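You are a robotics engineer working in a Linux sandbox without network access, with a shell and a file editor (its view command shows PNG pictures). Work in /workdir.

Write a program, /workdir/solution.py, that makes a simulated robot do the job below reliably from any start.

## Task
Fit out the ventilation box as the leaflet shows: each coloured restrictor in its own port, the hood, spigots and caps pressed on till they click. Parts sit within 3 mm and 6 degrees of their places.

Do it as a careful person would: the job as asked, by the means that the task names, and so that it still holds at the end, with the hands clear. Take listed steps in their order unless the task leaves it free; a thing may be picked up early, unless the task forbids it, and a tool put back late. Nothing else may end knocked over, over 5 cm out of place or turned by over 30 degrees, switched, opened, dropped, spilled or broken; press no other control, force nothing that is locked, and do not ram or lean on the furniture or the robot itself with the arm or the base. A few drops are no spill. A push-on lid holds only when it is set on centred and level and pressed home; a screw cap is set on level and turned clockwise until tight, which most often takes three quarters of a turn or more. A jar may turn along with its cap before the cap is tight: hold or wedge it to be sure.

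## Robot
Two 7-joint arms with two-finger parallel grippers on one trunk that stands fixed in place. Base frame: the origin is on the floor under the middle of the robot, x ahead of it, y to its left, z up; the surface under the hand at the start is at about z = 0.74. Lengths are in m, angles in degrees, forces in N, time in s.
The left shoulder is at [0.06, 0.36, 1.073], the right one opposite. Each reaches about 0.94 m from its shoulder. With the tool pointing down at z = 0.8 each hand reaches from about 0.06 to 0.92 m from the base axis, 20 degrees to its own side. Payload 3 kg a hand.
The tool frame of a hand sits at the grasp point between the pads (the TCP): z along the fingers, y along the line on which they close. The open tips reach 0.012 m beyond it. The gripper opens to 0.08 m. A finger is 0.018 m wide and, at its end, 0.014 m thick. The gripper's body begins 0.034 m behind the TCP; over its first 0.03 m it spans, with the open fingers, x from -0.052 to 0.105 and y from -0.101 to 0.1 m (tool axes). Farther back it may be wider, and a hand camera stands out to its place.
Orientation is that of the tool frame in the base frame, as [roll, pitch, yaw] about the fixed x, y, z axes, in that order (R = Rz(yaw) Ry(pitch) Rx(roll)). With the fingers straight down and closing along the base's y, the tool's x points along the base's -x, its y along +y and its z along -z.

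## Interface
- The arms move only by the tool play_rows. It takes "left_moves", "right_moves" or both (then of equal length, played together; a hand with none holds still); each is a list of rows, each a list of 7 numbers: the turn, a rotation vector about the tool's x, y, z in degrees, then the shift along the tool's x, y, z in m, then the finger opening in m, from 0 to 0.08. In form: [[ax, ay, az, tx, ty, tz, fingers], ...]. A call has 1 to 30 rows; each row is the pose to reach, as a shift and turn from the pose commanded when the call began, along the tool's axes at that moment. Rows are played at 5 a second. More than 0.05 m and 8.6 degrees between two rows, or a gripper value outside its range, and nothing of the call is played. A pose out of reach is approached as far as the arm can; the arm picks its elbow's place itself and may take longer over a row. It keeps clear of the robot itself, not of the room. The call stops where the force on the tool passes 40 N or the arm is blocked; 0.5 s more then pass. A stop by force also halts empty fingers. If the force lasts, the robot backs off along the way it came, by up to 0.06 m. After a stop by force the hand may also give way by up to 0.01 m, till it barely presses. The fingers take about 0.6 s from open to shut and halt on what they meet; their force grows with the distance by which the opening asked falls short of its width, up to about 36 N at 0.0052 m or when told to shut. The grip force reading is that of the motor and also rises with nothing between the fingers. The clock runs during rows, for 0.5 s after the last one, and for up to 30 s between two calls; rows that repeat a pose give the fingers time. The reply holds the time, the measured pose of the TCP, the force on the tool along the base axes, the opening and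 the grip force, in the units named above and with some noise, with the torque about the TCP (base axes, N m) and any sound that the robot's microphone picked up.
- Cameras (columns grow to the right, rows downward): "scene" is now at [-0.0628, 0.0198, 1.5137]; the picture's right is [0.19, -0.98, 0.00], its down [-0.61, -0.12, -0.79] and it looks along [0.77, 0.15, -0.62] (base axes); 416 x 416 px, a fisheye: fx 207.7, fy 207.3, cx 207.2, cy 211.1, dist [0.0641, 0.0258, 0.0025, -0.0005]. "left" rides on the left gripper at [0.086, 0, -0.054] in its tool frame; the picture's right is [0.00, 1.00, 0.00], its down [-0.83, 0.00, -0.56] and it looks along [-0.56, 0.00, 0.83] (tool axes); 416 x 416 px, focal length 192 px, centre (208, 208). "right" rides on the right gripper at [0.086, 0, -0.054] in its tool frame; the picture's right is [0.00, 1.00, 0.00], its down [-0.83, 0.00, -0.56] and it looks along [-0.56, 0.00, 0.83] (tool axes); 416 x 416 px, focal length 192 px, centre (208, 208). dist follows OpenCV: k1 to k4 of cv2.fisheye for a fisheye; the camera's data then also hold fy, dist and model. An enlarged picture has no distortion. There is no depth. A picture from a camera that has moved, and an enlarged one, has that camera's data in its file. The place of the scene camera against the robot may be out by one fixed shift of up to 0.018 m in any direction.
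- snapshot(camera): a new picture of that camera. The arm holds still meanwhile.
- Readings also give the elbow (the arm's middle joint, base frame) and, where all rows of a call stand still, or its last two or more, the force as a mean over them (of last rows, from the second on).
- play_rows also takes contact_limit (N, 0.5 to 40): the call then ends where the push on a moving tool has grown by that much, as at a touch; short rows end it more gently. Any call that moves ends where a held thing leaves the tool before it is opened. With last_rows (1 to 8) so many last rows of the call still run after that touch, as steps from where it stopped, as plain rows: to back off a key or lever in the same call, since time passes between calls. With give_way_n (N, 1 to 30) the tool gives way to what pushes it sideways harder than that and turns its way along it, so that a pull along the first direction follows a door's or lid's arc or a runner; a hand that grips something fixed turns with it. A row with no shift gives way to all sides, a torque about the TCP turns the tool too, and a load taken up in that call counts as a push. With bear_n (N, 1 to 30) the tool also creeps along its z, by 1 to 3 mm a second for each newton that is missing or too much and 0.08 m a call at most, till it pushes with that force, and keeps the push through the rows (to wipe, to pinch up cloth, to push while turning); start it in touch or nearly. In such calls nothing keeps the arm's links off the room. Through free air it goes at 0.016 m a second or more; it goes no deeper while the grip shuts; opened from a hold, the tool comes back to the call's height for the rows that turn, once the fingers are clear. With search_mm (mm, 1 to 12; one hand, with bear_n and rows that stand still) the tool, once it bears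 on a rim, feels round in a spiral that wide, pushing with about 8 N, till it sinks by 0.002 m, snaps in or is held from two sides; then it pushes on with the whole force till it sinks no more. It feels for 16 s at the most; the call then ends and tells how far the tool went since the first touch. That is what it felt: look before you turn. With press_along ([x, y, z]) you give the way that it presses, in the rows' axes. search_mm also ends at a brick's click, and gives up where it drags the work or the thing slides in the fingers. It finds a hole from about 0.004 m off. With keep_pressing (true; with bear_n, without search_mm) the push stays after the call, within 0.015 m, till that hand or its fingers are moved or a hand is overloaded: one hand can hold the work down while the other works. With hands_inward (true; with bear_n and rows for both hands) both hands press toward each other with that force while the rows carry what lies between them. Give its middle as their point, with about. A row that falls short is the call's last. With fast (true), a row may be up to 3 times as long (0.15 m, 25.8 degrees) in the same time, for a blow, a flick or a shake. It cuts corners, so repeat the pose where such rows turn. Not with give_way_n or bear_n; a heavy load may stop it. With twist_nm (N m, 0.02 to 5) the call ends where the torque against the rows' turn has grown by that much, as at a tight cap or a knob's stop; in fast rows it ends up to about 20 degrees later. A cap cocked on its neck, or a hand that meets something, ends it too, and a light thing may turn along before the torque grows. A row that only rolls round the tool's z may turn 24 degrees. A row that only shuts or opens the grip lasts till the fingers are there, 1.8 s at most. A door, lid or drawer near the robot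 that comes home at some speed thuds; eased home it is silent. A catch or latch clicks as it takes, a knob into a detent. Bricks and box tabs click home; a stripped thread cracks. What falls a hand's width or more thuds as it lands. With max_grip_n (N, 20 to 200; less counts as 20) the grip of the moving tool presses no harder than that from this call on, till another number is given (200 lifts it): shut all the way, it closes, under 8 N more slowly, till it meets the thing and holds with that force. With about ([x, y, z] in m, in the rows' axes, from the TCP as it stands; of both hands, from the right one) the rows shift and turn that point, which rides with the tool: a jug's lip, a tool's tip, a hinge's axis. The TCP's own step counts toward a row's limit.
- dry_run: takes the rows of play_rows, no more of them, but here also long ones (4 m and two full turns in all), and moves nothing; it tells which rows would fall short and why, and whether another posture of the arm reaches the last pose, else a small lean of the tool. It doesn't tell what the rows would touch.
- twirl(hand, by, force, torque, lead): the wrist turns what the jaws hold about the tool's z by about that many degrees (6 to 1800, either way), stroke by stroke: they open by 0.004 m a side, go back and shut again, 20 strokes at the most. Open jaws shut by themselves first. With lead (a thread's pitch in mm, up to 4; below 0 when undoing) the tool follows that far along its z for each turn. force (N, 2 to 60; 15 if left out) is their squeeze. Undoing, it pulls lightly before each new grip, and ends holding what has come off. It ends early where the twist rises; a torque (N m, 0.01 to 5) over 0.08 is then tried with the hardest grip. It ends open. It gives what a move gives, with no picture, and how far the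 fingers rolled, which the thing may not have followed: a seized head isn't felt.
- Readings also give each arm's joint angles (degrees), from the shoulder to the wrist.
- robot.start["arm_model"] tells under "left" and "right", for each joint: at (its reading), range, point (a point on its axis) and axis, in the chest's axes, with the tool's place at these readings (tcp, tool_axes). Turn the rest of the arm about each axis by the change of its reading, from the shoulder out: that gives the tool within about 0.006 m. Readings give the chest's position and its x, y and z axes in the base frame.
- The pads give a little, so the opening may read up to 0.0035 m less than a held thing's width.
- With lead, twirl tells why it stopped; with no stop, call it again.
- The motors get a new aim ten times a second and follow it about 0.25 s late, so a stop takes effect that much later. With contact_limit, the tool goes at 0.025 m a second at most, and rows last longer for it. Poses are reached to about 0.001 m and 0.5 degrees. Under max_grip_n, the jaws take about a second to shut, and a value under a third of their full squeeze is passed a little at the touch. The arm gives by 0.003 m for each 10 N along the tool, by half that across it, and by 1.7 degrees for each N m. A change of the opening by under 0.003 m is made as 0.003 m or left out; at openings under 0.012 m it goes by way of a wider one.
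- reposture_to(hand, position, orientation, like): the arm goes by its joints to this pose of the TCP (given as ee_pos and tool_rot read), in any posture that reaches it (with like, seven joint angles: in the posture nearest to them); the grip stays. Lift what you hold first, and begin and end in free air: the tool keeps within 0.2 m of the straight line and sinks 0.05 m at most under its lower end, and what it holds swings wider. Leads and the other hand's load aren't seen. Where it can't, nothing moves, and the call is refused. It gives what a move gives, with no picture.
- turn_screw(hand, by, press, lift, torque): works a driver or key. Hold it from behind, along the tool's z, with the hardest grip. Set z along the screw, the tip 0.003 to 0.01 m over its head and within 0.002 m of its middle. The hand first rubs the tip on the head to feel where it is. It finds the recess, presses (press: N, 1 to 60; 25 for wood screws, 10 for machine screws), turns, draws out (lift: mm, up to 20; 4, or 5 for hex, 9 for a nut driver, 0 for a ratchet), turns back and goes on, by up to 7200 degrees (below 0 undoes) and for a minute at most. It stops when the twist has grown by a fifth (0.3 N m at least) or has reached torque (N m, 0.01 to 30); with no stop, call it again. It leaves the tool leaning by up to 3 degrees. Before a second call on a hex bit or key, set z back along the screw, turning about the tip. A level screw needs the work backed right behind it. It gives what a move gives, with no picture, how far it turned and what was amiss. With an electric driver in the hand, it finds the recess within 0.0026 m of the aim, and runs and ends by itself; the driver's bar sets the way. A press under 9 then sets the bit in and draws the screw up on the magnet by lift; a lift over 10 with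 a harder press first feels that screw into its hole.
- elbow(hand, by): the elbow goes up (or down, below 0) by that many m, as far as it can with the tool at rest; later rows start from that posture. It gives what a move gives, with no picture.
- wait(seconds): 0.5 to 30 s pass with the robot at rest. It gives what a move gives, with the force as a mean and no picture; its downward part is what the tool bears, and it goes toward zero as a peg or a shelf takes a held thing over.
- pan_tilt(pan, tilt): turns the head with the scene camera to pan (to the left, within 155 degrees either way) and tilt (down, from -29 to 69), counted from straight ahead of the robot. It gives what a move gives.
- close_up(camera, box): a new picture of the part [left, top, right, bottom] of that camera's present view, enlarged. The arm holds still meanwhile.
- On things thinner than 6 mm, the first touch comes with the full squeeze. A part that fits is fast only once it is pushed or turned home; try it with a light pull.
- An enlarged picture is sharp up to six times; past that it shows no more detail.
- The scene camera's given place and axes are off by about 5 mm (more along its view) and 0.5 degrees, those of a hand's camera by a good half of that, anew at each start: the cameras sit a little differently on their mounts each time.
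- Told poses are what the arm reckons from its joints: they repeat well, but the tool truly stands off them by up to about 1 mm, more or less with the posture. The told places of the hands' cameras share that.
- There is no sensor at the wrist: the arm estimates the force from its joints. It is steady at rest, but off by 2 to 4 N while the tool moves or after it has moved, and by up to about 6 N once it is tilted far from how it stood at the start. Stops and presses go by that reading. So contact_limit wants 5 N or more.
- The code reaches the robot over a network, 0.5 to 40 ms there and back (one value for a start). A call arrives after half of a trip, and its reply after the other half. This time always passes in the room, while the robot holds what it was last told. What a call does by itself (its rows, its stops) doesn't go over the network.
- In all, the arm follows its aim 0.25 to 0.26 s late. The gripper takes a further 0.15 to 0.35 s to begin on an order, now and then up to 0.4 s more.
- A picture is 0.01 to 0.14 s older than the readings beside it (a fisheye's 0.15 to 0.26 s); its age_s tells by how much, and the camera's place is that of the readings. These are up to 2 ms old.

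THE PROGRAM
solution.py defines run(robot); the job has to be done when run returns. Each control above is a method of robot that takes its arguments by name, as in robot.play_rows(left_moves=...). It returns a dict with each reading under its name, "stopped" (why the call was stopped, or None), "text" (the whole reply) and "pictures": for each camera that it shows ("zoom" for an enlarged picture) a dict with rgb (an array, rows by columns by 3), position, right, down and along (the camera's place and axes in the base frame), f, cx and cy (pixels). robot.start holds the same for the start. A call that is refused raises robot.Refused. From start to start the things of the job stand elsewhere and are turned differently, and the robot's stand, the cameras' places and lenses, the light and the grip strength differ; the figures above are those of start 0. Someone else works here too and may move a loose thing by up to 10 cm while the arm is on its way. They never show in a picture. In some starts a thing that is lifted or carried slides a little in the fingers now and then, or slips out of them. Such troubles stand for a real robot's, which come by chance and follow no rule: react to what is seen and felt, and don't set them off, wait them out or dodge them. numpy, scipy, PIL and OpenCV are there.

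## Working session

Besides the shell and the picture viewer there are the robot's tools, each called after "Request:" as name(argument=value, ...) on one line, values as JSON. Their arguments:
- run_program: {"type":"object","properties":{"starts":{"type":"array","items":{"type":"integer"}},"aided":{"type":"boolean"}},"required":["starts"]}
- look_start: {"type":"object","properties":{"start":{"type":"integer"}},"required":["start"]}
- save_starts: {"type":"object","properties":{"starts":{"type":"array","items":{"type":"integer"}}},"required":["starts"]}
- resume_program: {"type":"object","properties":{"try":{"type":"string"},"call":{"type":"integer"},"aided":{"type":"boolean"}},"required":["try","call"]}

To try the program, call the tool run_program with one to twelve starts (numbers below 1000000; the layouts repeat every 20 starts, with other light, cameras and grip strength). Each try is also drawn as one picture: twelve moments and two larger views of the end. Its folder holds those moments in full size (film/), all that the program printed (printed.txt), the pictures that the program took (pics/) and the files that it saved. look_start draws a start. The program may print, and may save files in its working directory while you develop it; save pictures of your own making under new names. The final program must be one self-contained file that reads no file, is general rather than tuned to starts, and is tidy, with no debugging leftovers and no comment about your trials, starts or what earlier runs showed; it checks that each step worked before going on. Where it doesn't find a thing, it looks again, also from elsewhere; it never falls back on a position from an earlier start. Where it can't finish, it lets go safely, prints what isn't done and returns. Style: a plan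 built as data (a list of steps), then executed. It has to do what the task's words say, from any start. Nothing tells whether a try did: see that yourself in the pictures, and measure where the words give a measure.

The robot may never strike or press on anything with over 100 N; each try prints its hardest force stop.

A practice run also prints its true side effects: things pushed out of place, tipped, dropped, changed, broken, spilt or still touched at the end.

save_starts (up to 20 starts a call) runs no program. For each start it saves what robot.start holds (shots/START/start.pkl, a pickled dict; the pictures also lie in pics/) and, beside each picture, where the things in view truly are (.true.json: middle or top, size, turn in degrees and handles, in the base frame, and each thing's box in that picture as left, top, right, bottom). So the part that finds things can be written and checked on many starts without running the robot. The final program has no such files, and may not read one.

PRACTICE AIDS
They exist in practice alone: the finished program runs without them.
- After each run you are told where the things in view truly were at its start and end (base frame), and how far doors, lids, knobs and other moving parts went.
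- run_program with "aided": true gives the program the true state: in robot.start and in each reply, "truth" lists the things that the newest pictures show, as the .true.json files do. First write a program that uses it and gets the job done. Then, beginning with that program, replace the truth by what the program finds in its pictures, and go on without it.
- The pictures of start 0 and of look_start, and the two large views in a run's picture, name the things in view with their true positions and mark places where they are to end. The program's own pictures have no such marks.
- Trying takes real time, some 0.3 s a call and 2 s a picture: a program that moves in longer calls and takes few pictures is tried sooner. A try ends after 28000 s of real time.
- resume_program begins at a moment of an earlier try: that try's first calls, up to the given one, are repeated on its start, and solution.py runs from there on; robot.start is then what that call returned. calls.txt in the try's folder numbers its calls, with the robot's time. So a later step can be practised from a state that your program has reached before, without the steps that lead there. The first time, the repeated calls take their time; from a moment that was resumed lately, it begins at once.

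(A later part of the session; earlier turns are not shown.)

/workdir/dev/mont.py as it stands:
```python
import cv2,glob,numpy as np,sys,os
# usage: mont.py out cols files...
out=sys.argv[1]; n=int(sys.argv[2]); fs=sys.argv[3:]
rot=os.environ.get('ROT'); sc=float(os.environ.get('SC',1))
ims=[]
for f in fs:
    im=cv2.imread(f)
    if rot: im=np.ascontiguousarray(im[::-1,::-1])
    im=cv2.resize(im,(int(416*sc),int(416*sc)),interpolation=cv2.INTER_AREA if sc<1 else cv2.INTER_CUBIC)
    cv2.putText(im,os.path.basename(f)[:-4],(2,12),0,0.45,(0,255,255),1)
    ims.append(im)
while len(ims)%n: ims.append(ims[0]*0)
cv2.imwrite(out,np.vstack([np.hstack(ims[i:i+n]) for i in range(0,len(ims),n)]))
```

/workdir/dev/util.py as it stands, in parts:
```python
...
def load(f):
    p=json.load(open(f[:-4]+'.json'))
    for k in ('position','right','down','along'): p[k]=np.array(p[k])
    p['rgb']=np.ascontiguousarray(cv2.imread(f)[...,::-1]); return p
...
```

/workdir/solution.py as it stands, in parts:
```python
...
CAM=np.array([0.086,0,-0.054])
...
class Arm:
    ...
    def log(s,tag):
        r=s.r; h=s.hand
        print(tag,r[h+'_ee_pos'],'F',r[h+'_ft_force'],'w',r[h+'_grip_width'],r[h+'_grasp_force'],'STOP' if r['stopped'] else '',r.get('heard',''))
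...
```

View /tmp/m1.png

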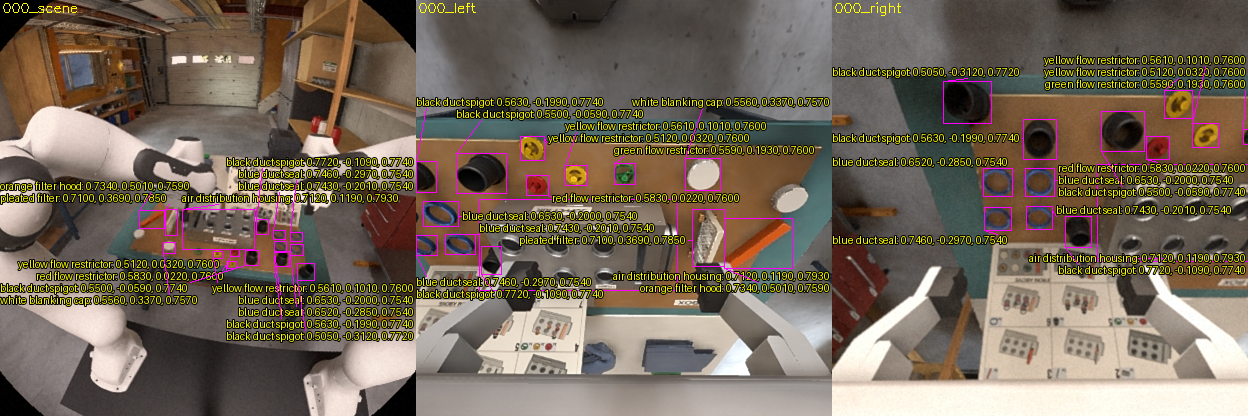

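View /tmp/m2.png

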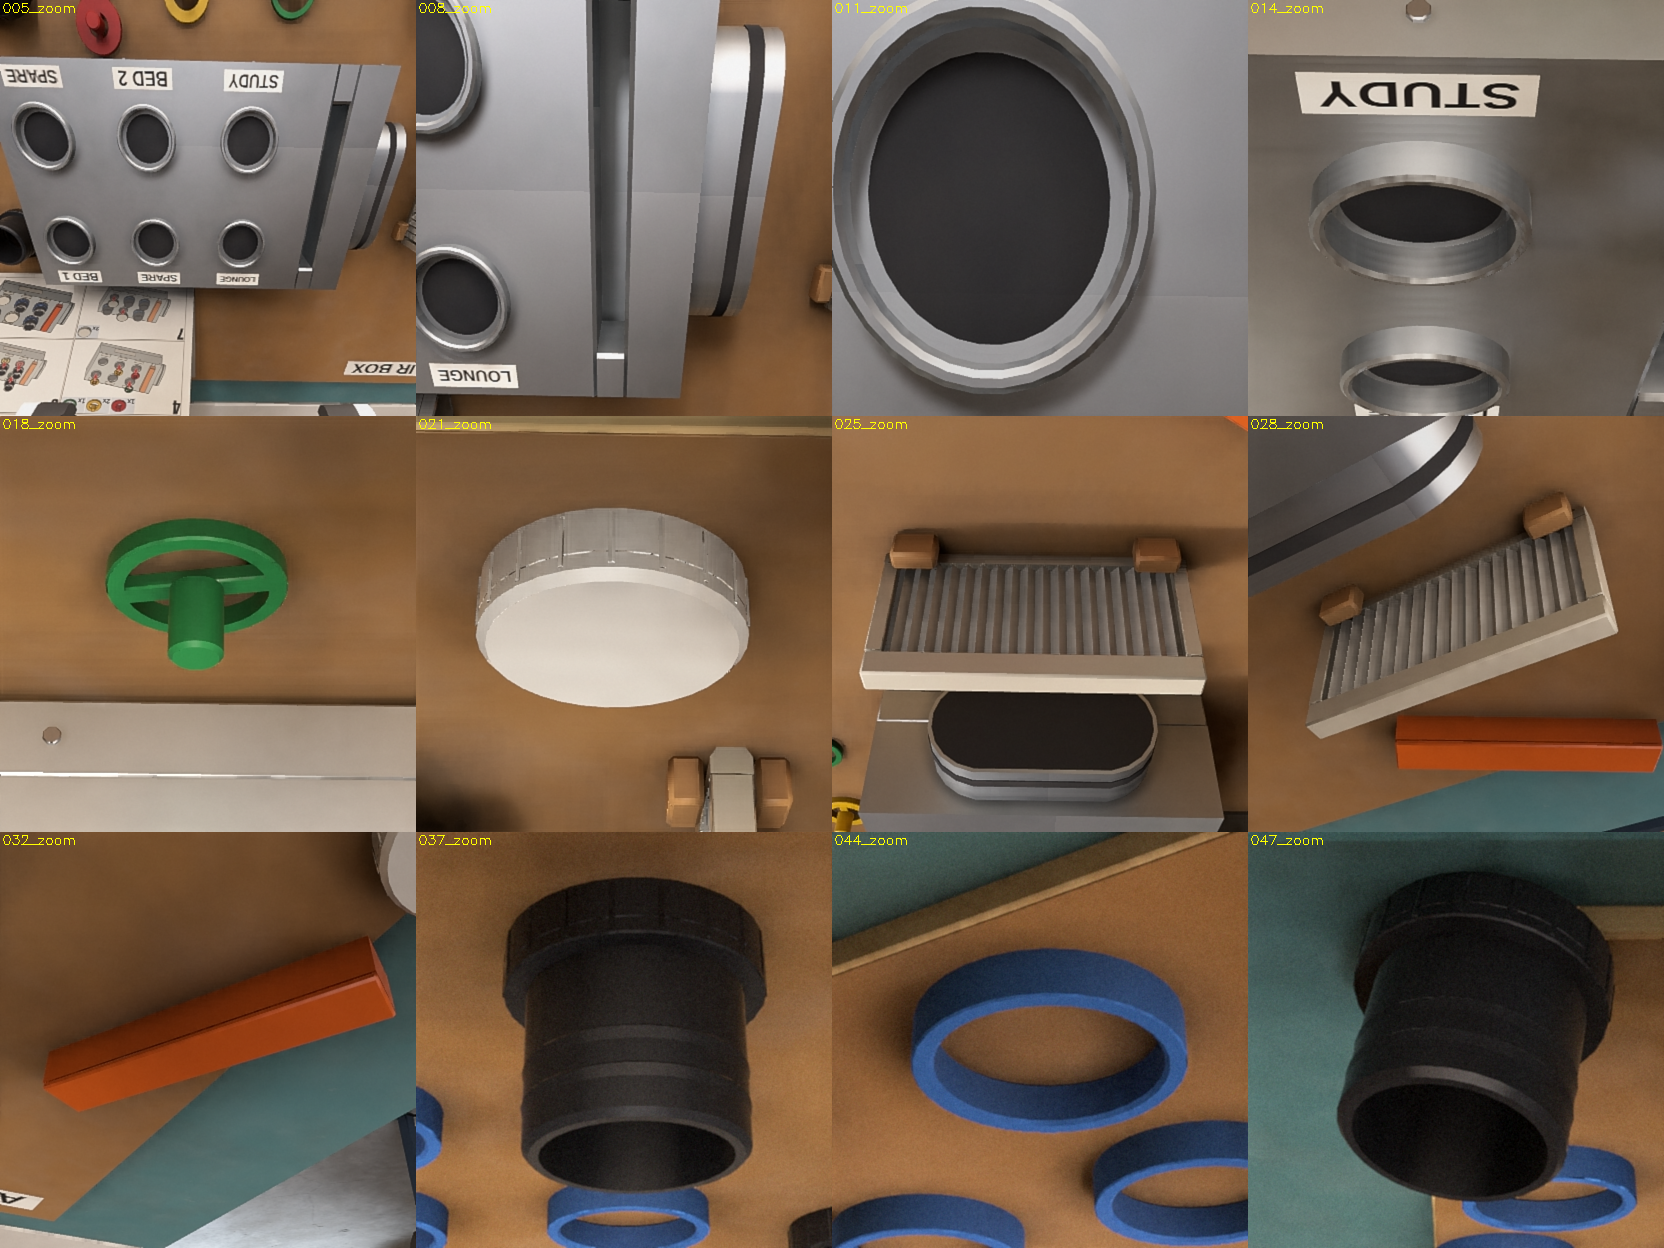

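```bash
cd /workdir; SC=0.72 python dev/mont.py /tmp/m1.png 5 $(for s in $(seq 0 19); do echo shots/$s/pics/000_right.png; done); python - <<'E'
import pickle,numpy as np
for s in range(20):
    d=pickle.load(open(f'/workdir/shots/{s}/start.pkl','rb'))
    print(s,d['left_ee_pos'],d['right_ee_pos'],d['chest position'],round(d['pictures']['left']['f'],1),round(d['pictures']['right']['f'],1),d['pictures']['left']['cx'],d['pictures']['left']['cy'])
print([k for k in d]); print({k:v for k,v in d['pictures']['left'].items() if k!='rgb'})
E
```

```text
0 [0.4907, 0.1895, 1.0341] [0.5603, -0.1978, 1.0608] [-0.0001, 0.0001, 1.073] 192.4 192.4 208.0 208.0
1 [0.585, 0.1422, 1.0348] [0.5755, -0.3627, 1.1294] [0.0, 0.0, 1.073] 192.4 192.4 208.0 208.0
2 [0.5866, 0.2035, 1.1079] [0.5582, -0.2435, 1.1011] [0.0, 0.0, 1.0731] 192.4 192.4 208.0 208.0
3 [0.5505, 0.2494, 1.0939] [0.6298, -0.173, 1.1103] [-0.0001, 0.0001, 1.0729] 192.4 192.4 208.0 208.0
4 [0.4801, 0.0661, 1.0256] [0.3906, -0.3624, 1.0769] [-0.0, 0.0, 1.0731] 192.4 192.4 208.0 208.0
5 [0.5218, 0.2204, 1.0212] [0.5799, -0.3255, 1.0367] [-0.0, -0.0, 1.073] 192.4 192.4 208.0 208.0
6 [0.5388, 0.1948, 1.0332] [0.4497, -0.2859, 1.0839] [-0.0002, -0.0001, 1.0729] 192.4 192.4 208.0 208.0
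7 [0.498, 0.2941, 1.0897] [0.6181, -0.2127, 1.0338] [0.0001, 0.0001, 1.073] 192.4 192.4 208.0 208.0
8 [0.6616, 0.1681, 1.0546] [0.4257, -0.2935, 1.0827] [0.0001, 0.0001, 1.0731] 192.4 192.4 208.0 208.0
9 [0.622, 0.2153, 1.0482] [0.6227, -0.2056, 1.0993] [-0.0002, 0.0001, 1.073] 192.4 192.4 208.0 208.0
10 [0.5378, 0.1635, 1.0437] [0.6358, -0.2531, 1.0398] [0.0, -0.0001, 1.0729] 192.4 192.4 208.0 208.0
11 [0.5395, 0.2973, 1.0362] [0.4673, -0.224, 1.0492] [0.0001, -0.0, 1.0728] 192.4 192.4 208.0 208.0
12 [0.6686, 0.1715, 1.0276] [0.5291, -0.3753, 1.1081] [-0.0001, -0.0001, 1.073] 192.4 192.4 208.0 208.0
13 [0.5817, 0.2295, 1.1197] [0.5376, -0.3241, 1.0741] [0.0, -0.0002, 1.0729] 192.4 192.4 208.0 208.0
14 [0.4088, 0.0334, 1.081] [0.5253, -0.4242, 1.0689] [-0.0001, 0.0, 1.0731] 192.4 192.4 208.0 208.0
15 [0.4898, 0.3294, 1.0413] [0.5717, -0.152, 1.119] [0.0001, 0.0, 1.0727] 192.4 192.4 208.0 208.0
16 [0.6003, 0.2328, 1.0241] [0.5998, -0.2856, 1.0232] [-0.0001, -0.0001, 1.073] 192.4 192.4 208.0 208.0
17 [0.6634, 0.208, 1.0244] [0.4432, -0.2589, 1.0614] [-0.0001, 0.0001, 1.073] 192.4 192.4 208.0 208.0
18 [0.5066, 0.1756, 1.0277] [0.5222, -0.2407, 1.1061] [-0.0001, -0.0002, 1.0729] 192.4 192.4 208.0 208.0
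19 [0.5187, 0.134, 1.1264] [0.4422, -0.3672, 1.0228] [-0.0, 0.0001, 1.073] 192.4 192.4 208.0 208.0
['stopped', 'text', 'clock', 'left_ee_pos', 'left_tool_rot', 'left_ft_force', 'left_torque', 'left_grip_width', 'left_grasp_force', 'left_joint angles', 'left_elbow', 'right_ee_pos', 'right_tool_rot', 'right_ft_force', 'right_torque', 'right_grip_width', 'right_grasp_force', 'right_joint angles', 'right_elbow', 'chest position', 'chest axes', 'head pan, tilt', 'pictures', 'arm_model']
{'position': array([0.4332, 0.134 , 1.1796]), 'right': array([-0.0018,  1.    , -0.0011]), 'down': array([0.8268, 0.0021, 0.5625]), 'along': array([ 5.625e-01,  1.000e-04, -8.268e-01]), 'f': 192.4, 'cx': 208.0, 'cy': 208.0, 'age_s': 0.05}
```

View /tmp/m1.png

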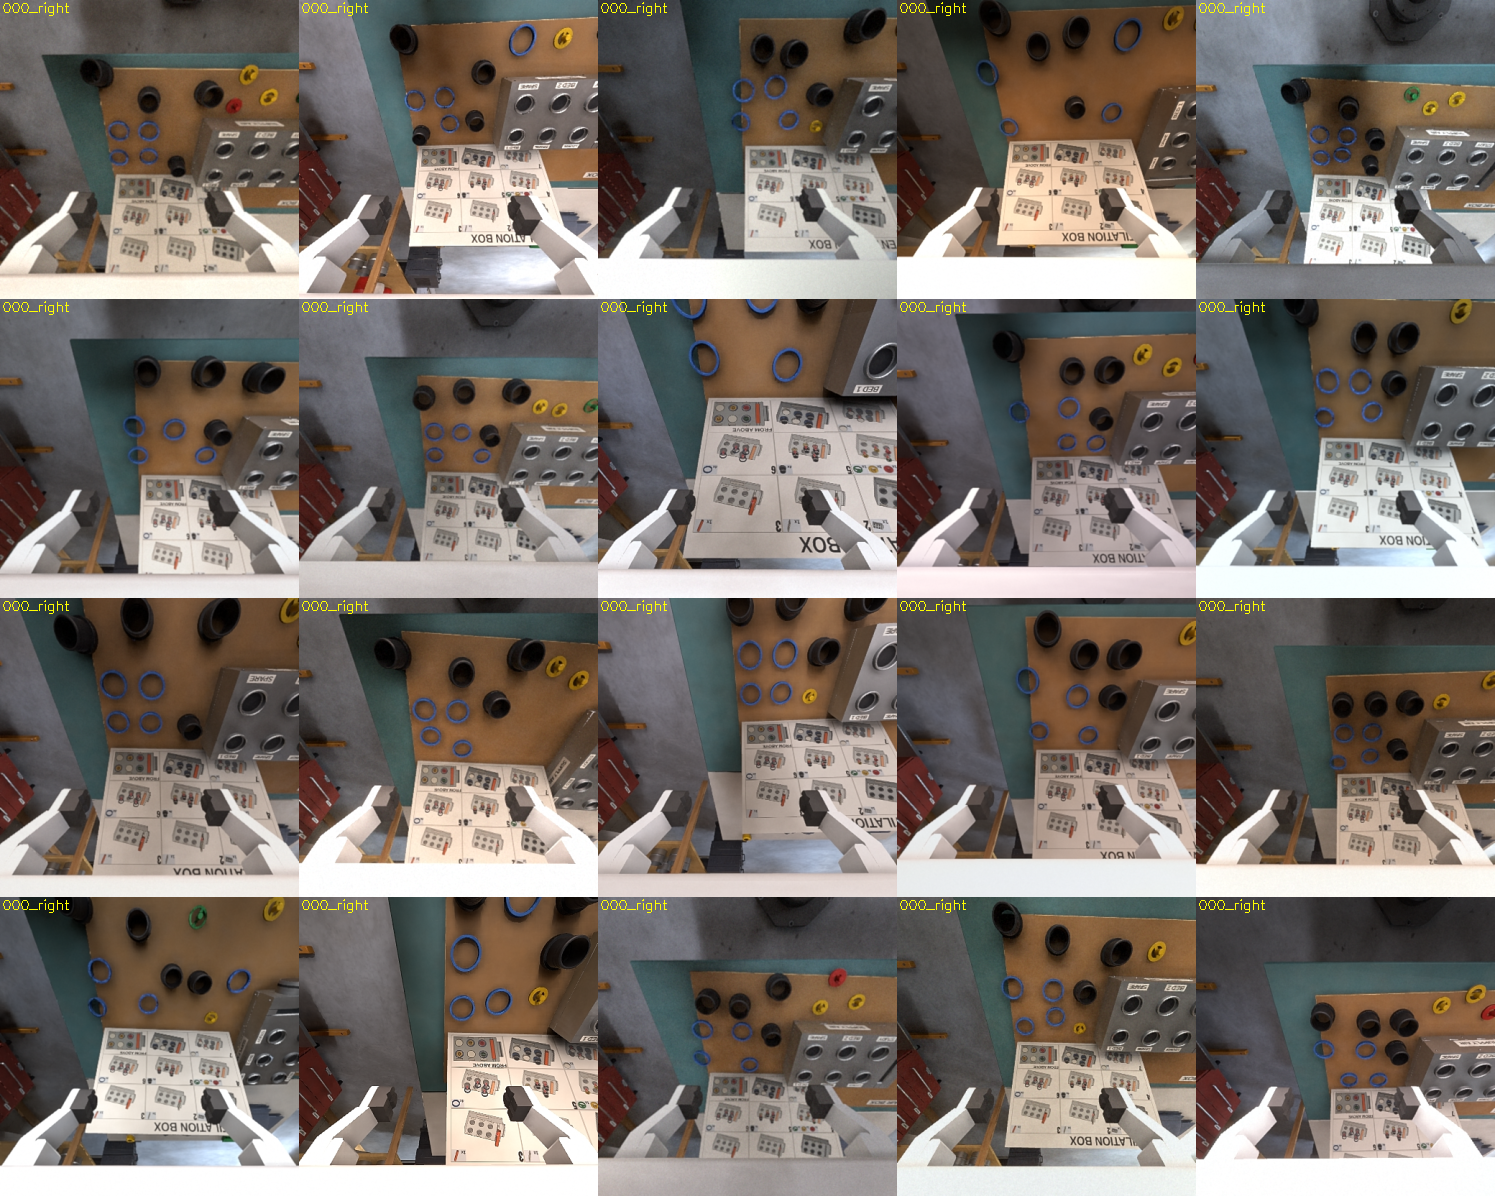

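```bash
mkdir -p /workdir/src && cd /workdir && cat > dev/collect1.py <<'E'
import numpy as np, json
from scipy.spatial.transform import Rotation as Ro
DOWN=np.diag([-1.,1,-1]); CAM=np.array([0.086,0,-0.054])
def Rz(a): return Ro.from_euler('z',a,degrees=True).as_matrix()
def Ry(a): return Ro.from_euler('y',a,degrees=True).as_matrix()
def tool(yaw,pitch): return Rz(yaw)@Ry(pitch)@DOWN
SH={'left':np.array([.06,.36,1.073]),'right':np.array([.06,-.36,1.073])}
def run(robot):
    st={'r':robot.start}; ang={'left':(0,0),'right':(0,0)}; log=[]
    truth={}
    def note(r):
        st['r']=r
        for t in r.get('truth',[]): truth[(t['name'],tuple(t['centre']))]=t
    note(robot.start)
    def cur(h):
        r=st['r']; return np.array(r[h+'_ee_pos']),Ro.from_euler('xyz',r[h+'_tool_rot'],degrees=True).as_matrix()
    def go(h,P,yaw,pitch):
        p0,_=cur(h); y0,t0=ang[h]; P=np.array(P)
        n=int(max(1,np.ceil(np.linalg.norm(P-p0)/.04),np.ceil(np.hypot(yaw-y0,pitch-t0)/7.5)))
        path=[(p0+(P-p0)*i/n,tool(y0+(yaw-y0)*i/n,t0+(pitch-t0)*i/n)) for i in range(1,n+1)]
        while path:
            p,R=cur(h)
            rows=[list(Ro.from_matrix(R.T@Q).as_rotvec(degrees=True))+list(R.T@(q-p))+[.08] for q,Q in path[:20]]
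            path=path[20:]
            note(robot.play_rows(**{h+'_moves':rows}))
            if st['r']['stopped']: print('STOP',st['r']['stopped'])
        ang[h]=(yaw,pitch)
        return (cur(h)[0]-P)*1000
    def pic(h,tag,box=None):
        r=robot.close_up(camera=h,box=box) if box else robot.snapshot(camera=h)
        note(r); p=r['pictures']['zoom' if box else h]
        log.append(dict(tag=tag,hand=h,box=box,pos=r[h+'_ee_pos'],rot=r[h+'_tool_rot'],cam=list(p['position']),f=p['f']))
        return p
    for h,y in (('left',.28),('right',-.2)):
        R=tool(0,24); go(h,np.array([.48,y,1.17])-R@CAM,0,24)
    for h in SH:
        pic(h,'over')
    H=[t for t in truth.values() if 'housing' in t['name']][0]; c=np.array(H['centre']); 
    go('right',[.35,-.55,1.08],0,0)
    for h in SH:
        d=c[:2]-SH[h][:2]; L=np.linalg.norm(d); b=np.degrees(np.arctan2(d[1],d[0]))
        xy=SH[h][:2]+d/L*min(L,.76)
        for k in (0,-70,70):
            e=[go(h,[*xy,1.0],b+k,0)]
            if k==70:
                e+=[go(h,[*xy,1.0],b+k,0) for _ in range(3)]
                log.append(dict(tag='fine',e=np.round(e,2).tolist()))
            p=pic(h,'cal')
            if k==0: pic(h,'calzoom',[58,10,358,310])
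        if h=='left':
            r=robot.dry_run(left_moves=[[0,0,170,0,0,0,.08],[0,0,170,0,.6,.1,.08]]); log.append(dict(tag='dry',r={k:v for k,v in r.items() if k not in('pictures','truth')}))
        go(h,[.35,SH[h][1]/.36*.55,1.08],0,0)
    json.dump(dict(log=log,truth=list(truth.values())),open('log.json','w'))
E
cp dev/collect1.py solution.py
```

```text
(no output)
```

Request:
run_program(starts=[0,23,32,35,47,51,62,73], aided=true)

```text
start 0: the program crashed; ended at 3 s after 3 calls; force stops 0; side effects: none; picture: runs/015_start0/film.png
truly, at the start (base frame, m): air distribution housing middle [0.712, 0.119, 0.793], turned -91.0 degrees; pleated filter middle [0.71, 0.369, 0.785], turned -91.0 degrees; green flow restrictor middle [0.559, 0.193, 0.76], turned 100.0 degrees; yellow flow restrictor middle [0.512, 0.032, 0.76], turned 12.0 degrees; red flow restrictor middle [0.583, 0.022, 0.76], turned -1.0 degrees; yellow flow restrictor middle [0.561, 0.101, 0.76], turned -91.0 degrees; blue duct seal middle [0.653, -0.2, 0.754], turned -91.0 degrees; blue duct seal middle [0.652, -0.285, 0.754], turned -91.0 degrees; blue duct seal middle [0.743, -0.201, 0.754], turned -91.0 degrees; blue duct seal middle [0.746, -0.297, 0.754], turned -101.0 degrees; orange filter hood middle [0.734, 0.501, 0.759], turned -121.0 degrees; black duct spigot middle [0.55, -0.059, 0.774], turned 158.0 degrees; black duct spigot middle [0.563, -0.199, 0.774], turned -91.0 degrees; black duct spigot middle [0.505, -0.312, 0.772], turned 130.0 degrees; black duct spigot middle [0.772, -0.109, 0.774], turned -63.0 degrees; white blanking cap middle [0.556, 0.337, 0.757], turned -100.0 degrees
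truly, at the end (base frame, m): air distribution housing middle [0.712, 0.119, 0.793], turned -91.0 degrees; pleated filter middle [0.71, 0.369, 0.785], turned -91.0 degrees; green flow restrictor middle [0.559, 0.193, 0.76], turned 100.0 degrees; yellow flow restrictor middle [0.512, 0.032, 0.76], turned 12.0 degrees; red flow restrictor middle [0.583, 0.022, 0.76], turned -1.0 degrees; yellow flow restrictor middle [0.561, 0.101, 0.76], turned -91.0 degrees; blue duct seal middle [0.653, -0.2, 0.754], turned -91.0 degrees; blue duct seal middle [0.652, -0.285, 0.754], turned -91.0 degrees; blue duct seal middle [0.743, -0.201, 0.754], turned -91.0 degrees; blue duct seal middle [0.746, -0.297, 0.754], turned -101.0 degrees; orange filter hood middle [0.734, 0.501, 0.759], turned -121.0 degrees; black duct spigot middle [0.55, -0.059, 0.774], turned 158.0 degrees; black duct spigot middle [0.563, -0.199, 0.774], turned -91.0 degrees; black duct spigot middle [0.505, -0.312, 0.772], turned 130.0 degrees; black duct spigot middle [0.772, -0.109, 0.774], turned -63.0 degrees; white blanking cap middle [0.556, 0.337, 0.757], turned -100.0 degrees
Traceback (most recent call last):
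  File "solution.py", line 37, in run
    pic(h,'over')
    ~~~^^^^^^^^^^
  File "solution.py", line 32, in pic
    log.append(dict(tag=tag,hand=h,box=box,pos=r[h+'_ee_pos'],rot=r[h+'_tool_rot'],cam=list(p['position']),f=p['f']))
                                               ~^^^^^^^^^^^^^
KeyError: 'left_ee_pos'

start 23: the program crashed; ended at 3 s after 3 calls; force stops 0; side effects: none; picture: runs/015_start23/film.png
truly, at the start (base frame, m): air distribution housing middle [0.782, 0.245, 0.793], turned -175.0 degrees; pleated filter middle [0.651, 0.378, 0.785], turned -89.0 degrees; green flow restrictor middle [0.495, 0.257, 0.76], turned -84.0 degrees; yellow flow restrictor middle [0.473, 0.105, 0.76], turned -168.0 degrees; red flow restrictor middle [0.665, 0.511, 0.76], turned 17.0 degrees; yellow flow restrictor middle [0.476, 0.177, 0.76], turned -106.0 degrees; blue duct seal middle [0.503, 0.012, 0.754], turned -82.0 degrees; blue duct seal middle [0.579, -0.333, 0.752], turned 108.0 degrees; blue duct seal middle [0.686, 0.024, 0.754], turned 173.0 degrees; blue duct seal middle [0.735, -0.299, 0.754], turned -71.0 degrees; orange filter hood middle [0.554, 0.449, 0.759], turned 120.0 degrees; black duct spigot middle [0.499, -0.11, 0.774], turned -124.0 degrees; black duct spigot middle [0.524, -0.195, 0.774], turned -89.0 degrees; black duct spigot middle [0.476, -0.284, 0.774], turned -6.0 degrees; black duct spigot middle [0.666, -0.093, 0.774], turned -92.0 degrees; white blanking cap middle [0.512, 0.354, 0.757], turned -89.0 degrees
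truly, at the end (base frame, m): air distribution housing middle [0.782, 0.245, 0.793], turned -175.0 degrees; pleated filter middle [0.651, 0.378, 0.785], turned -89.0 degrees; green flow restrictor middle [0.495, 0.257, 0.76], turned -84.0 degrees; yellow flow restrictor middle [0.473, 0.105, 0.76], turned -168.0 degrees; red flow restrictor middle [0.665, 0.511, 0.76], turned 17.0 degrees; yellow flow restrictor middle [0.476, 0.177, 0.76], turned -106.0 degrees; blue duct seal middle [0.503, 0.012, 0.754], turned -82.0 degrees; blue duct seal middle [0.579, -0.333, 0.752], turned 108.0 degrees; blue duct seal middle [0.686, 0.024, 0.754], turned 173.0 degrees; blue duct seal middle [0.735, -0.299, 0.754], turned -71.0 degrees; orange filter hood middle [0.554, 0.449, 0.759], turned 120.0 degrees; black duct spigot middle [0.499, -0.11, 0.774], turned -124.0 degrees; black duct spigot middle [0.524, -0.195, 0.774], turned -89.0 degrees; black duct spigot middle [0.476, -0.284, 0.774], turned -6.0 degrees; black duct spigot middle [0.666, -0.093, 0.774], turned -92.0 degrees; white blanking cap middle [0.512, 0.354, 0.757], turned -89.0 degrees
Traceback (most recent call last):
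  File "solution.py", line 37, in run
    pic(h,'over')
    ~~~^^^^^^^^^^
  File "solution.py", line 32, in pic
    log.append(dict(tag=tag,hand=h,box=box,pos=r[h+'_ee_pos'],rot=r[h+'_tool_rot'],cam=list(p['position']),f=p['f']))
                                               ~^^^^^^^^^^^^^
KeyError: 'left_ee_pos'

start 32: the program crashed; ended at 4 s after 3 calls; force stops 0; side effects: none; picture: runs/015_start32/film.png
truly, at the start (base frame, m): air distribution housing middle [0.487, 0.039, 0.793], turned -88.0 degrees; pleated filter middle [0.472, 0.289, 0.785], turned -88.0 degrees; green flow restrictor middle [0.28, 0.106, 0.76], turned 175.0 degrees; yellow flow restrictor middle [0.545, -0.197, 0.76], turned -30.0 degrees; red flow restrictor middle [0.327, 0.274, 0.76], turned 152.0 degrees; yellow flow restrictor middle [0.321, 0.015, 0.76], turned -21.0 degrees; blue duct seal middle [0.445, -0.283, 0.754], turned -88.0 degrees; blue duct seal middle [0.448, -0.367, 0.754], turned -88.0 degrees; blue duct seal middle [0.535, -0.279, 0.754], turned -88.0 degrees; blue duct seal middle [0.538, -0.364, 0.754], turned -88.0 degrees; orange filter hood middle [0.38, 0.454, 0.759], turned -26.0 degrees; black duct spigot middle [0.356, -0.14, 0.774], turned 1.0 degrees; black duct spigot middle [0.355, -0.286, 0.774], turned -88.0 degrees; black duct spigot middle [0.365, -0.389, 0.774], turned 19.0 degrees; black duct spigot middle [0.442, -0.198, 0.774], turned -88.0 degrees; white blanking cap middle [0.482, 0.403, 0.757], turned -158.0 degrees
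truly, at the end (base frame, m): air distribution housing middle [0.487, 0.039, 0.793], turned -88.0 degrees; pleated filter middle [0.472, 0.289, 0.785], turned -88.0 degrees; green flow restrictor middle [0.28, 0.106, 0.76], turned 175.0 degrees; yellow flow restrictor middle [0.545, -0.197, 0.76], turned -30.0 degrees; red flow restrictor middle [0.327, 0.274, 0.76], turned 152.0 degrees; yellow flow restrictor middle [0.321, 0.015, 0.76], turned -21.0 degrees; blue duct seal middle [0.445, -0.283, 0.754], turned -88.0 degrees; blue duct seal middle [0.448, -0.367, 0.754], turned -88.0 degrees; blue duct seal middle [0.535, -0.279, 0.754], turned -88.0 degrees; blue duct seal middle [0.538, -0.364, 0.754], turned -88.0 degrees; orange filter hood middle [0.38, 0.454, 0.759], turned -26.0 degrees; black duct spigot middle [0.356, -0.14, 0.774], turned 1.0 degrees; black duct spigot middle [0.355, -0.286, 0.774], turned -88.0 degrees; black duct spigot middle [0.365, -0.389, 0.774], turned 19.0 degrees; black duct spigot middle [0.442, -0.198, 0.774], turned -88.0 degrees; white blanking cap middle [0.482, 0.403, 0.757], turned -158.0 degrees
Traceback (most recent call last):
  File "solution.py", line 37, in run
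    pic(h,'over')
    ~~~^^^^^^^^^^
  File "solution.py", line 32, in pic
    log.append(dict(tag=tag,hand=h,box=box,pos=r[h+'_ee_pos'],rot=r[h+'_tool_rot'],cam=list(p['position']),f=p['f']))
                                               ~^^^^^^^^^^^^^
KeyError: 'left_ee_pos'

start 35: the program crashed; ended at 3 s after 3 calls; force stops 0; side effects: none; picture: runs/015_start35/film.png
truly, at the start (base frame, m): air distribution housing middle [0.713, 0.252, 0.793], turned 3.0 degrees; pleated filter middle [0.593, 0.388, 0.785], turned -92.0 degrees; green flow restrictor middle [0.417, -0.043, 0.76], turned -27.0 degrees; yellow flow restrictor middle [0.656, 0.046, 0.76], turned -122.0 degrees; red flow restrictor middle [0.408, 0.212, 0.76], turned -175.0 degrees; yellow flow restrictor middle [0.403, 0.12, 0.76], turned 171.0 degrees; blue duct seal middle [0.611, -0.155, 0.754], turned -95.0 degrees; blue duct seal middle [0.524, -0.284, 0.754], turned 70.0 degrees; blue duct seal middle [0.548, 0.094, 0.754], turned -3.0 degrees; blue duct seal middle [0.623, -0.312, 0.754], turned -39.0 degrees; orange filter hood middle [0.669, 0.441, 0.759], turned 73.0 degrees; black duct spigot middle [0.534, -0.093, 0.774], turned 178.0 degrees; black duct spigot middle [0.433, -0.177, 0.774], turned -92.0 degrees; black duct spigot middle [0.399, -0.309, 0.773], turned 29.0 degrees; black duct spigot middle [0.55, -0.018, 0.774], turned -2.0 degrees; white blanking cap middle [0.525, 0.55, 0.757], turned 132.0 degrees
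truly, at the end (base frame, m): air distribution housing middle [0.713, 0.252, 0.793], turned 3.0 degrees; pleated filter middle [0.593, 0.388, 0.785], turned -92.0 degrees; green flow restrictor middle [0.417, -0.043, 0.76], turned -27.0 degrees; yellow flow restrictor middle [0.656, 0.046, 0.76], turned -122.0 degrees; red flow restrictor middle [0.408, 0.212, 0.76], turned -175.0 degrees; yellow flow restrictor middle [0.403, 0.12, 0.76], turned 171.0 degrees; blue duct seal middle [0.611, -0.155, 0.754], turned -95.0 degrees; blue duct seal middle [0.524, -0.284, 0.754], turned 70.0 degrees; blue duct seal middle [0.548, 0.094, 0.754], turned -3.0 degrees; blue duct seal middle [0.623, -0.312, 0.754], turned -39.0 degrees; orange filter hood middle [0.669, 0.441, 0.759], turned 73.0 degrees; black duct spigot middle [0.534, -0.093, 0.774], turned 178.0 degrees; black duct spigot middle [0.433, -0.177, 0.774], turned -92.0 degrees; black duct spigot middle [0.399, -0.309, 0.773], turned 29.0 degrees; black duct spigot middle [0.55, -0.018, 0.774], turned -2.0 degrees; white blanking cap middle [0.525, 0.55, 0.757], turned 132.0 degrees
Traceback (most recent call last):
  File "solution.py", line 37, in run
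    pic(h,'over')
    ~~~^^^^^^^^^^
  File "solution.py", line 32, in pic
    log.append(dict(tag=tag,hand=h,box=box,pos=r[h+'_ee_pos'],rot=r[h+'_tool_rot'],cam=list(p['position']),f=p['f']))
                                               ~^^^^^^^^^^^^^
KeyError: 'left_ee_pos'

start 47: the program crashed; ended at 3 s after 3 calls; force stops 0; side effects: none; picture: runs/015_start47/film.png
truly, at the start (base frame, m): air distribution housing middle [0.498, 0.13, 0.793], turned -90.0 degrees; pleated filter middle [0.492, 0.38, 0.785], turned -90.0 degrees; green flow restrictor middle [0.338, 0.186, 0.76], turned -36.0 degrees; yellow flow restrictor middle [0.334, 0.046, 0.76], turned 104.0 degrees; red flow restrictor middle [0.348, 0.259, 0.76], turned -90.0 degrees; yellow flow restrictor middle [0.348, 0.109, 0.76], turned -90.0 degrees; blue duct seal middle [0.445, -0.191, 0.754], turned -90.0 degrees; blue duct seal middle [0.453, -0.313, 0.754], turned 119.0 degrees; blue duct seal middle [0.553, -0.133, 0.754], turned 38.0 degrees; blue duct seal middle [0.541, -0.301, 0.754], turned -177.0 degrees; orange filter hood middle [0.342, 0.413, 0.759], turned 26.0 degrees; black duct spigot middle [0.318, -0.039, 0.774], turned 167.0 degrees; black duct spigot middle [0.351, -0.162, 0.774], turned 56.0 degrees; black duct spigot middle [0.302, -0.308, 0.772], turned -151.0 degrees; black duct spigot middle [0.445, -0.106, 0.774], turned -90.0 degrees; white blanking cap middle [0.432, 0.548, 0.756], turned -105.0 degrees
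truly, at the end (base frame, m): air distribution housing middle [0.498, 0.13, 0.793], turned -90.0 degrees; pleated filter middle [0.492, 0.38, 0.785], turned -90.0 degrees; green flow restrictor middle [0.338, 0.186, 0.76], turned -36.0 degrees; yellow flow restrictor middle [0.334, 0.046, 0.76], turned 104.0 degrees; red flow restrictor middle [0.348, 0.259, 0.76], turned -90.0 degrees; yellow flow restrictor middle [0.348, 0.109, 0.76], turned -90.0 degrees; blue duct seal middle [0.445, -0.191, 0.754], turned -90.0 degrees; blue duct seal middle [0.453, -0.313, 0.754], turned 119.0 degrees; blue duct seal middle [0.553, -0.133, 0.754], turned 38.0 degrees; blue duct seal middle [0.541, -0.301, 0.754], turned -177.0 degrees; orange filter hood middle [0.342, 0.413, 0.759], turned 26.0 degrees; black duct spigot middle [0.318, -0.039, 0.774], turned 167.0 degrees; black duct spigot middle [0.351, -0.162, 0.774], turned 56.0 degrees; black duct spigot middle [0.302, -0.308, 0.772], turned -151.0 degrees; black duct spigot middle [0.445, -0.106, 0.774], turned -90.0 degrees; white blanking cap middle [0.432, 0.548, 0.756], turned -105.0 degrees
Traceback (most recent call last):
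  File "solution.py", line 37, in run
    pic(h,'over')
    ~~~^^^^^^^^^^
  File "solution.py", line 32, in pic
    log.append(dict(tag=tag,hand=h,box=box,pos=r[h+'_ee_pos'],rot=r[h+'_tool_rot'],cam=list(p['position']),f=p['f']))
                                               ~^^^^^^^^^^^^^
KeyError: 'left_ee_pos'

start 51: the program crashed; ended at 3 s after 3 calls; force stops 0; side effects: none; picture: runs/015_start51/film.png
truly, at the start (base frame, m): air distribution housing middle [0.656, 0.209, 0.793], turned -5.0 degrees; pleated filter middle [0.589, 0.363, 0.785], turned -93.0 degrees; green flow restrictor middle [0.497, 0.453, 0.76], turned 83.0 degrees; yellow flow restrictor middle [0.408, 0.008, 0.76], turned 14.0 degrees; red flow restrictor middle [0.437, 0.251, 0.76], turned -93.0 degrees; yellow flow restrictor middle [0.436, 0.071, 0.76], turned -159.0 degrees; blue duct seal middle [0.508, -0.204, 0.754], turned -93.0 degrees; blue duct seal middle [0.504, -0.289, 0.754], turned -93.0 degrees; blue duct seal middle [0.625, -0.185, 0.754], turned -81.0 degrees; blue duct seal middle [0.581, -0.279, 0.754], turned -90.0 degrees; orange filter hood middle [0.654, 0.513, 0.759], turned 72.0 degrees; black duct spigot middle [0.388, -0.074, 0.774], turned -119.0 degrees; black duct spigot middle [0.418, -0.199, 0.774], turned -93.0 degrees; black duct spigot middle [0.385, -0.339, 0.771], turned 138.0 degrees; black duct spigot middle [0.486, -0.113, 0.774], turned 132.0 degrees; white blanking cap middle [0.422, 0.353, 0.757], turned -160.0 degrees
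truly, at the end (base frame, m): air distribution housing middle [0.656, 0.209, 0.793], turned -5.0 degrees; pleated filter middle [0.589, 0.363, 0.785], turned -93.0 degrees; green flow restrictor middle [0.497, 0.453, 0.76], turned 83.0 degrees; yellow flow restrictor middle [0.408, 0.008, 0.76], turned 14.0 degrees; red flow restrictor middle [0.437, 0.251, 0.76], turned -93.0 degrees; yellow flow restrictor middle [0.436, 0.071, 0.76], turned -159.0 degrees; blue duct seal middle [0.508, -0.204, 0.754], turned -93.0 degrees; blue duct seal middle [0.504, -0.289, 0.754], turned -93.0 degrees; blue duct seal middle [0.625, -0.185, 0.754], turned -81.0 degrees; blue duct seal middle [0.581, -0.279, 0.754], turned -90.0 degrees; orange filter hood middle [0.654, 0.513, 0.759], turned 72.0 degrees; black duct spigot middle [0.388, -0.074, 0.774], turned -119.0 degrees; black duct spigot middle [0.418, -0.199, 0.774], turned -93.0 degrees; black duct spigot middle [0.385, -0.339, 0.771], turned 138.0 degrees; black duct spigot middle [0.486, -0.113, 0.774], turned 132.0 degrees; white blanking cap middle [0.422, 0.353, 0.757], turned -160.0 degrees
Traceback (most recent call last):
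  File "solution.py", line 37, in run
    pic(h,'over')
    ~~~^^^^^^^^^^
  File "solution.py", line 32, in pic
    log.append(dict(tag=tag,hand=h,box=box,pos=r[h+'_ee_pos'],rot=r[h+'_tool_rot'],cam=list(p['position']),f=p['f']))
                                               ~^^^^^^^^^^^^^
KeyError: 'left_ee_pos'

start 62: the program crashed; ended at 3 s after 3 calls; force stops 0; side effects: none; picture: runs/015_start62/film.png
truly, at the start (base frame, m): air distribution housing middle [0.612, 0.183, 0.793], turned -90.0 degrees; pleated filter middle [0.605, 0.432, 0.785], turned -90.0 degrees; green flow restrictor middle [0.455, 0.177, 0.76], turned -10.0 degrees; yellow flow restrictor middle [0.658, -0.027, 0.76], turned 92.0 degrees; red flow restrictor middle [0.435, 0.288, 0.76], turned -73.0 degrees; yellow flow restrictor middle [0.415, 0.104, 0.76], turned 89.0 degrees; blue duct seal middle [0.542, -0.17, 0.754], turned 94.0 degrees; blue duct seal middle [0.55, -0.256, 0.754], turned 11.0 degrees; blue duct seal middle [0.634, -0.118, 0.754], turned 179.0 degrees; blue duct seal middle [0.642, -0.266, 0.754], turned 69.0 degrees; orange filter hood middle [0.601, 0.527, 0.759], turned 77.0 degrees; black duct spigot middle [0.42, -0.001, 0.774], turned -23.0 degrees; black duct spigot middle [0.468, -0.138, 0.774], turned -90.0 degrees; black duct spigot middle [0.459, -0.21, 0.774], turned 89.0 degrees; black duct spigot middle [0.558, -0.053, 0.774], turned -90.0 degrees; white blanking cap middle [0.47, 0.364, 0.757], turned 95.0 degrees
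truly, at the end (base frame, m): air distribution housing middle [0.612, 0.183, 0.793], turned -90.0 degrees; pleated filter middle [0.605, 0.432, 0.785], turned -90.0 degrees; green flow restrictor middle [0.455, 0.177, 0.76], turned -10.0 degrees; yellow flow restrictor middle [0.658, -0.027, 0.76], turned 92.0 degrees; red flow restrictor middle [0.435, 0.288, 0.76], turned -73.0 degrees; yellow flow restrictor middle [0.415, 0.104, 0.76], turned 89.0 degrees; blue duct seal middle [0.542, -0.17, 0.754], turned 94.0 degrees; blue duct seal middle [0.55, -0.256, 0.754], turned 11.0 degrees; blue duct seal middle [0.634, -0.118, 0.754], turned 179.0 degrees; blue duct seal middle [0.642, -0.266, 0.754], turned 69.0 degrees; orange filter hood middle [0.601, 0.527, 0.759], turned 77.0 degrees; black duct spigot middle [0.42, -0.001, 0.774], turned -23.0 degrees; black duct spigot middle [0.468, -0.138, 0.774], turned -90.0 degrees; black duct spigot middle [0.459, -0.21, 0.774], turned 89.0 degrees; black duct spigot middle [0.558, -0.053, 0.774], turned -90.0 degrees; white blanking cap middle [0.47, 0.364, 0.757], turned 95.0 degrees
Traceback (most recent call last):
  File "solution.py", line 37, in run
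    pic(h,'over')
    ~~~^^^^^^^^^^
  File "solution.py", line 32, in pic
    log.append(dict(tag=tag,hand=h,box=box,pos=r[h+'_ee_pos'],rot=r[h+'_tool_rot'],cam=list(p['position']),f=p['f']))
                                               ~^^^^^^^^^^^^^
KeyError: 'left_ee_pos'

start 73: the program crashed; ended at 3 s after 3 calls; force stops 0; side effects: none; picture: runs/015_start73/film.png
truly, at the start (base frame, m): air distribution housing middle [0.603, 0.078, 0.793], turned -90.0 degrees; pleated filter middle [0.599, 0.328, 0.785], turned -90.0 degrees; green flow restrictor middle [0.465, 0.405, 0.76], turned -80.0 degrees; yellow flow restrictor middle [0.418, -0.019, 0.76], turned -4.0 degrees; red flow restrictor middle [0.423, 0.049, 0.76], turned -93.0 degrees; yellow flow restrictor middle [0.417, 0.126, 0.76], turned -139.0 degrees; blue duct seal middle [0.546, -0.242, 0.754], turned -90.0 degrees; blue duct seal middle [0.508, -0.37, 0.754], turned -77.0 degrees; blue duct seal middle [0.662, -0.194, 0.754], turned -90.0 degrees; blue duct seal middle [0.647, -0.346, 0.754], turned 21.0 degrees; orange filter hood middle [0.596, 0.501, 0.759], turned 137.0 degrees; black duct spigot middle [0.456, -0.156, 0.774], turned -90.0 degrees; black duct spigot middle [0.456, -0.241, 0.774], turned -90.0 degrees; black duct spigot middle [0.413, -0.321, 0.774], turned -3.0 degrees; black duct spigot middle [0.546, -0.157, 0.774], turned -90.0 degrees; white blanking cap middle [0.415, 0.32, 0.757], turned 143.0 degrees
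truly, at the end (base frame, m): air distribution housing middle [0.603, 0.078, 0.793], turned -90.0 degrees; pleated filter middle [0.599, 0.328, 0.785], turned -90.0 degrees; green flow restrictor middle [0.465, 0.405, 0.76], turned -80.0 degrees; yellow flow restrictor middle [0.418, -0.019, 0.76], turned -4.0 degrees; red flow restrictor middle [0.423, 0.049, 0.76], turned -93.0 degrees; yellow flow restrictor middle [0.417, 0.126, 0.76], turned -139.0 degrees; blue duct seal middle [0.546, -0.242, 0.754], turned -90.0 degrees; blue duct seal middle [0.508, -0.37, 0.754], turned -77.0 degrees; blue duct seal middle [0.662, -0.194, 0.754], turned -90.0 degrees; blue duct seal middle [0.647, -0.346, 0.754], turned 21.0 degrees; orange filter hood middle [0.596, 0.501, 0.759], turned 137.0 degrees; black duct spigot middle [0.456, -0.156, 0.774], turned -90.0 degrees; black duct spigot middle [0.456, -0.241, 0.774], turned -90.0 degrees; black duct spigot middle [0.413, -0.321, 0.774], turned -3.0 degrees; black duct spigot middle [0.546, -0.157, 0.774], turned -90.0 degrees; white blanking cap middle [0.415, 0.32, 0.757], turned 143.0 degrees
Traceback (most recent call last):
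  File "solution.py", line 37, in run
    pic(h,'over')
    ~~~^^^^^^^^^^
  File "solution.py", line 32, in pic
    log.append(dict(tag=tag,hand=h,box=box,pos=r[h+'_ee_pos'],rot=r[h+'_tool_rot'],cam=list(p['position']),f=p['f']))
                                               ~^^^^^^^^^^^^^
KeyError: 'left_ee_pos'
```

```bash
cd /workdir && python - <<'E'
s=open('dev/collect1.py').read()
s=s.replace("        st['r']=r\n","        st['r']={**st['r'],**r}\n").replace("pos=r[h+'_ee_pos'],rot=r[h+'_tool_rot']","pos=st['r'][h+'_ee_pos'],rot=st['r'][h+'_tool_rot'],keys=list(r)")
open('dev/collect1.py','w').write(s)
E
cp dev/collect1.py solution.py
```

```text
(no output)
```

Request:
run_program(starts=[23], aided=true)

```text
start 23: the program ran to its end; ended at 39 s after 28 calls; force stops 0; side effects: none; picture: runs/016_start23/film.png
truly, at the start (base frame, m): air distribution housing middle [0.782, 0.245, 0.793], turned -175.0 degrees; pleated filter middle [0.651, 0.378, 0.785], turned -89.0 degrees; green flow restrictor middle [0.495, 0.257, 0.76], turned -84.0 degrees; yellow flow restrictor middle [0.473, 0.105, 0.76], turned -168.0 degrees; red flow restrictor middle [0.665, 0.511, 0.76], turned 17.0 degrees; yellow flow restrictor middle [0.476, 0.177, 0.76], turned -106.0 degrees; blue duct seal middle [0.503, 0.012, 0.754], turned -82.0 degrees; blue duct seal middle [0.579, -0.333, 0.752], turned 108.0 degrees; blue duct seal middle [0.686, 0.024, 0.754], turned 173.0 degrees; blue duct seal middle [0.735, -0.299, 0.754], turned -71.0 degrees; orange filter hood middle [0.554, 0.449, 0.759], turned 120.0 degrees; black duct spigot middle [0.499, -0.11, 0.774], turned -124.0 degrees; black duct spigot middle [0.524, -0.195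, 0.774], turned -89.0 degrees; black duct spigot middle [0.476, -0.284, 0.774], turned -6.0 degrees; black duct spigot middle [0.666, -0.093, 0.774], turned -92.0 degrees; white blanking cap middle [0.512, 0.354, 0.757], turned -89.0 degrees
truly, at the end (base frame, m): air distribution housing middle [0.782, 0.245, 0.793], turned -175.0 degrees; pleated filter middle [0.651, 0.378, 0.785], turned -89.0 degrees; green flow restrictor middle [0.495, 0.257, 0.76], turned -84.0 degrees; yellow flow restrictor middle [0.473, 0.105, 0.76], turned -168.0 degrees; red flow restrictor middle [0.665, 0.511, 0.76], turned 17.0 degrees; yellow flow restrictor middle [0.476, 0.177, 0.76], turned -106.0 degrees; blue duct seal middle [0.503, 0.012, 0.754], turned -82.0 degrees; blue duct seal middle [0.579, -0.333, 0.752], turned 108.0 degrees; blue duct seal middle [0.686, 0.024, 0.754], turned 173.0 degrees; blue duct seal middle [0.735, -0.299, 0.754], turned -71.0 degrees; orange filter hood middle [0.554, 0.449, 0.759], turned 120.0 degrees; black duct spigot middle [0.499, -0.11, 0.774], turned -124.0 degrees; black duct spigot middle [0.524, -0.195, 0.774], turned -89.0 degrees; black duct spigot middle [0.476, -0.284, 0.774], turned -6.0 degrees; black duct spigot middle [0.666, -0.093, 0.774], turned -92.0 degrees; white blanking cap middle [0.512, 0.354, 0.757], turned -89.0 degrees
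```

```bash
cd /workdir && ls runs/016_start23 runs/016_start23/pics; python - <<'E'
import json
d=json.load(open('/workdir/runs/016_start23/log.json'))
for l in d['log']:
    if l['tag']=='fine': print(l)
    if l['tag']=='dry': print(l)
print(d['log'][0])
E
python dev/mont.py /tmp/m1.png 4 $(ls runs/016_start23/pics/*.png | grep -v 000_)
```

```text
runs/016_start23:
calls.txt
film
film.png
log.json
pics
printed.txt
solution.py

runs/016_start23/pics:
000_left.json
000_left.png
000_right.json
000_right.png
000_scene.json
000_scene.png
003_left.json
003_left.png
004_right.json
004_right.png
008_left.json
008_left.png
009_zoom.json
009_zoom.png
011_left.json
011_left.png
017_left.json
017_left.png
022_right.json
022_right.png
023_zoom.json
023_zoom.png
026_right.json
026_right.png
032_right.json
032_right.png
{'tag': 'fine', 'e': [[0.1, -0.7, 0.0], [0.2, 0.8, -0.5], [0.3, -0.5, 0.5], [-0.7, 0.6, -0.2]]}
{'tag': 'dry', 'r': {'stopped': None, 'text': 'every row is in reach', 'every row is in reach': ''}}
{'tag': 'fine', 'e': [[-0.32, -0.43, -0.3], [0.88, 0.57, -0.2], [-0.72, -0.53, -0.3], [0.08, 0.07, 0.5]]}
{'tag': 'over', 'hand': 'left', 'box': None, 'pos': [0.5367, 0.2798, 1.0856], 'rot': [179.9, -24.0, 180.0], 'keys': ['stopped', 'text', 'taken', 'truth', 'pictures'], 'cam': [0.4803, 0.2794, 1.1691], 'f': 192.4}
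```

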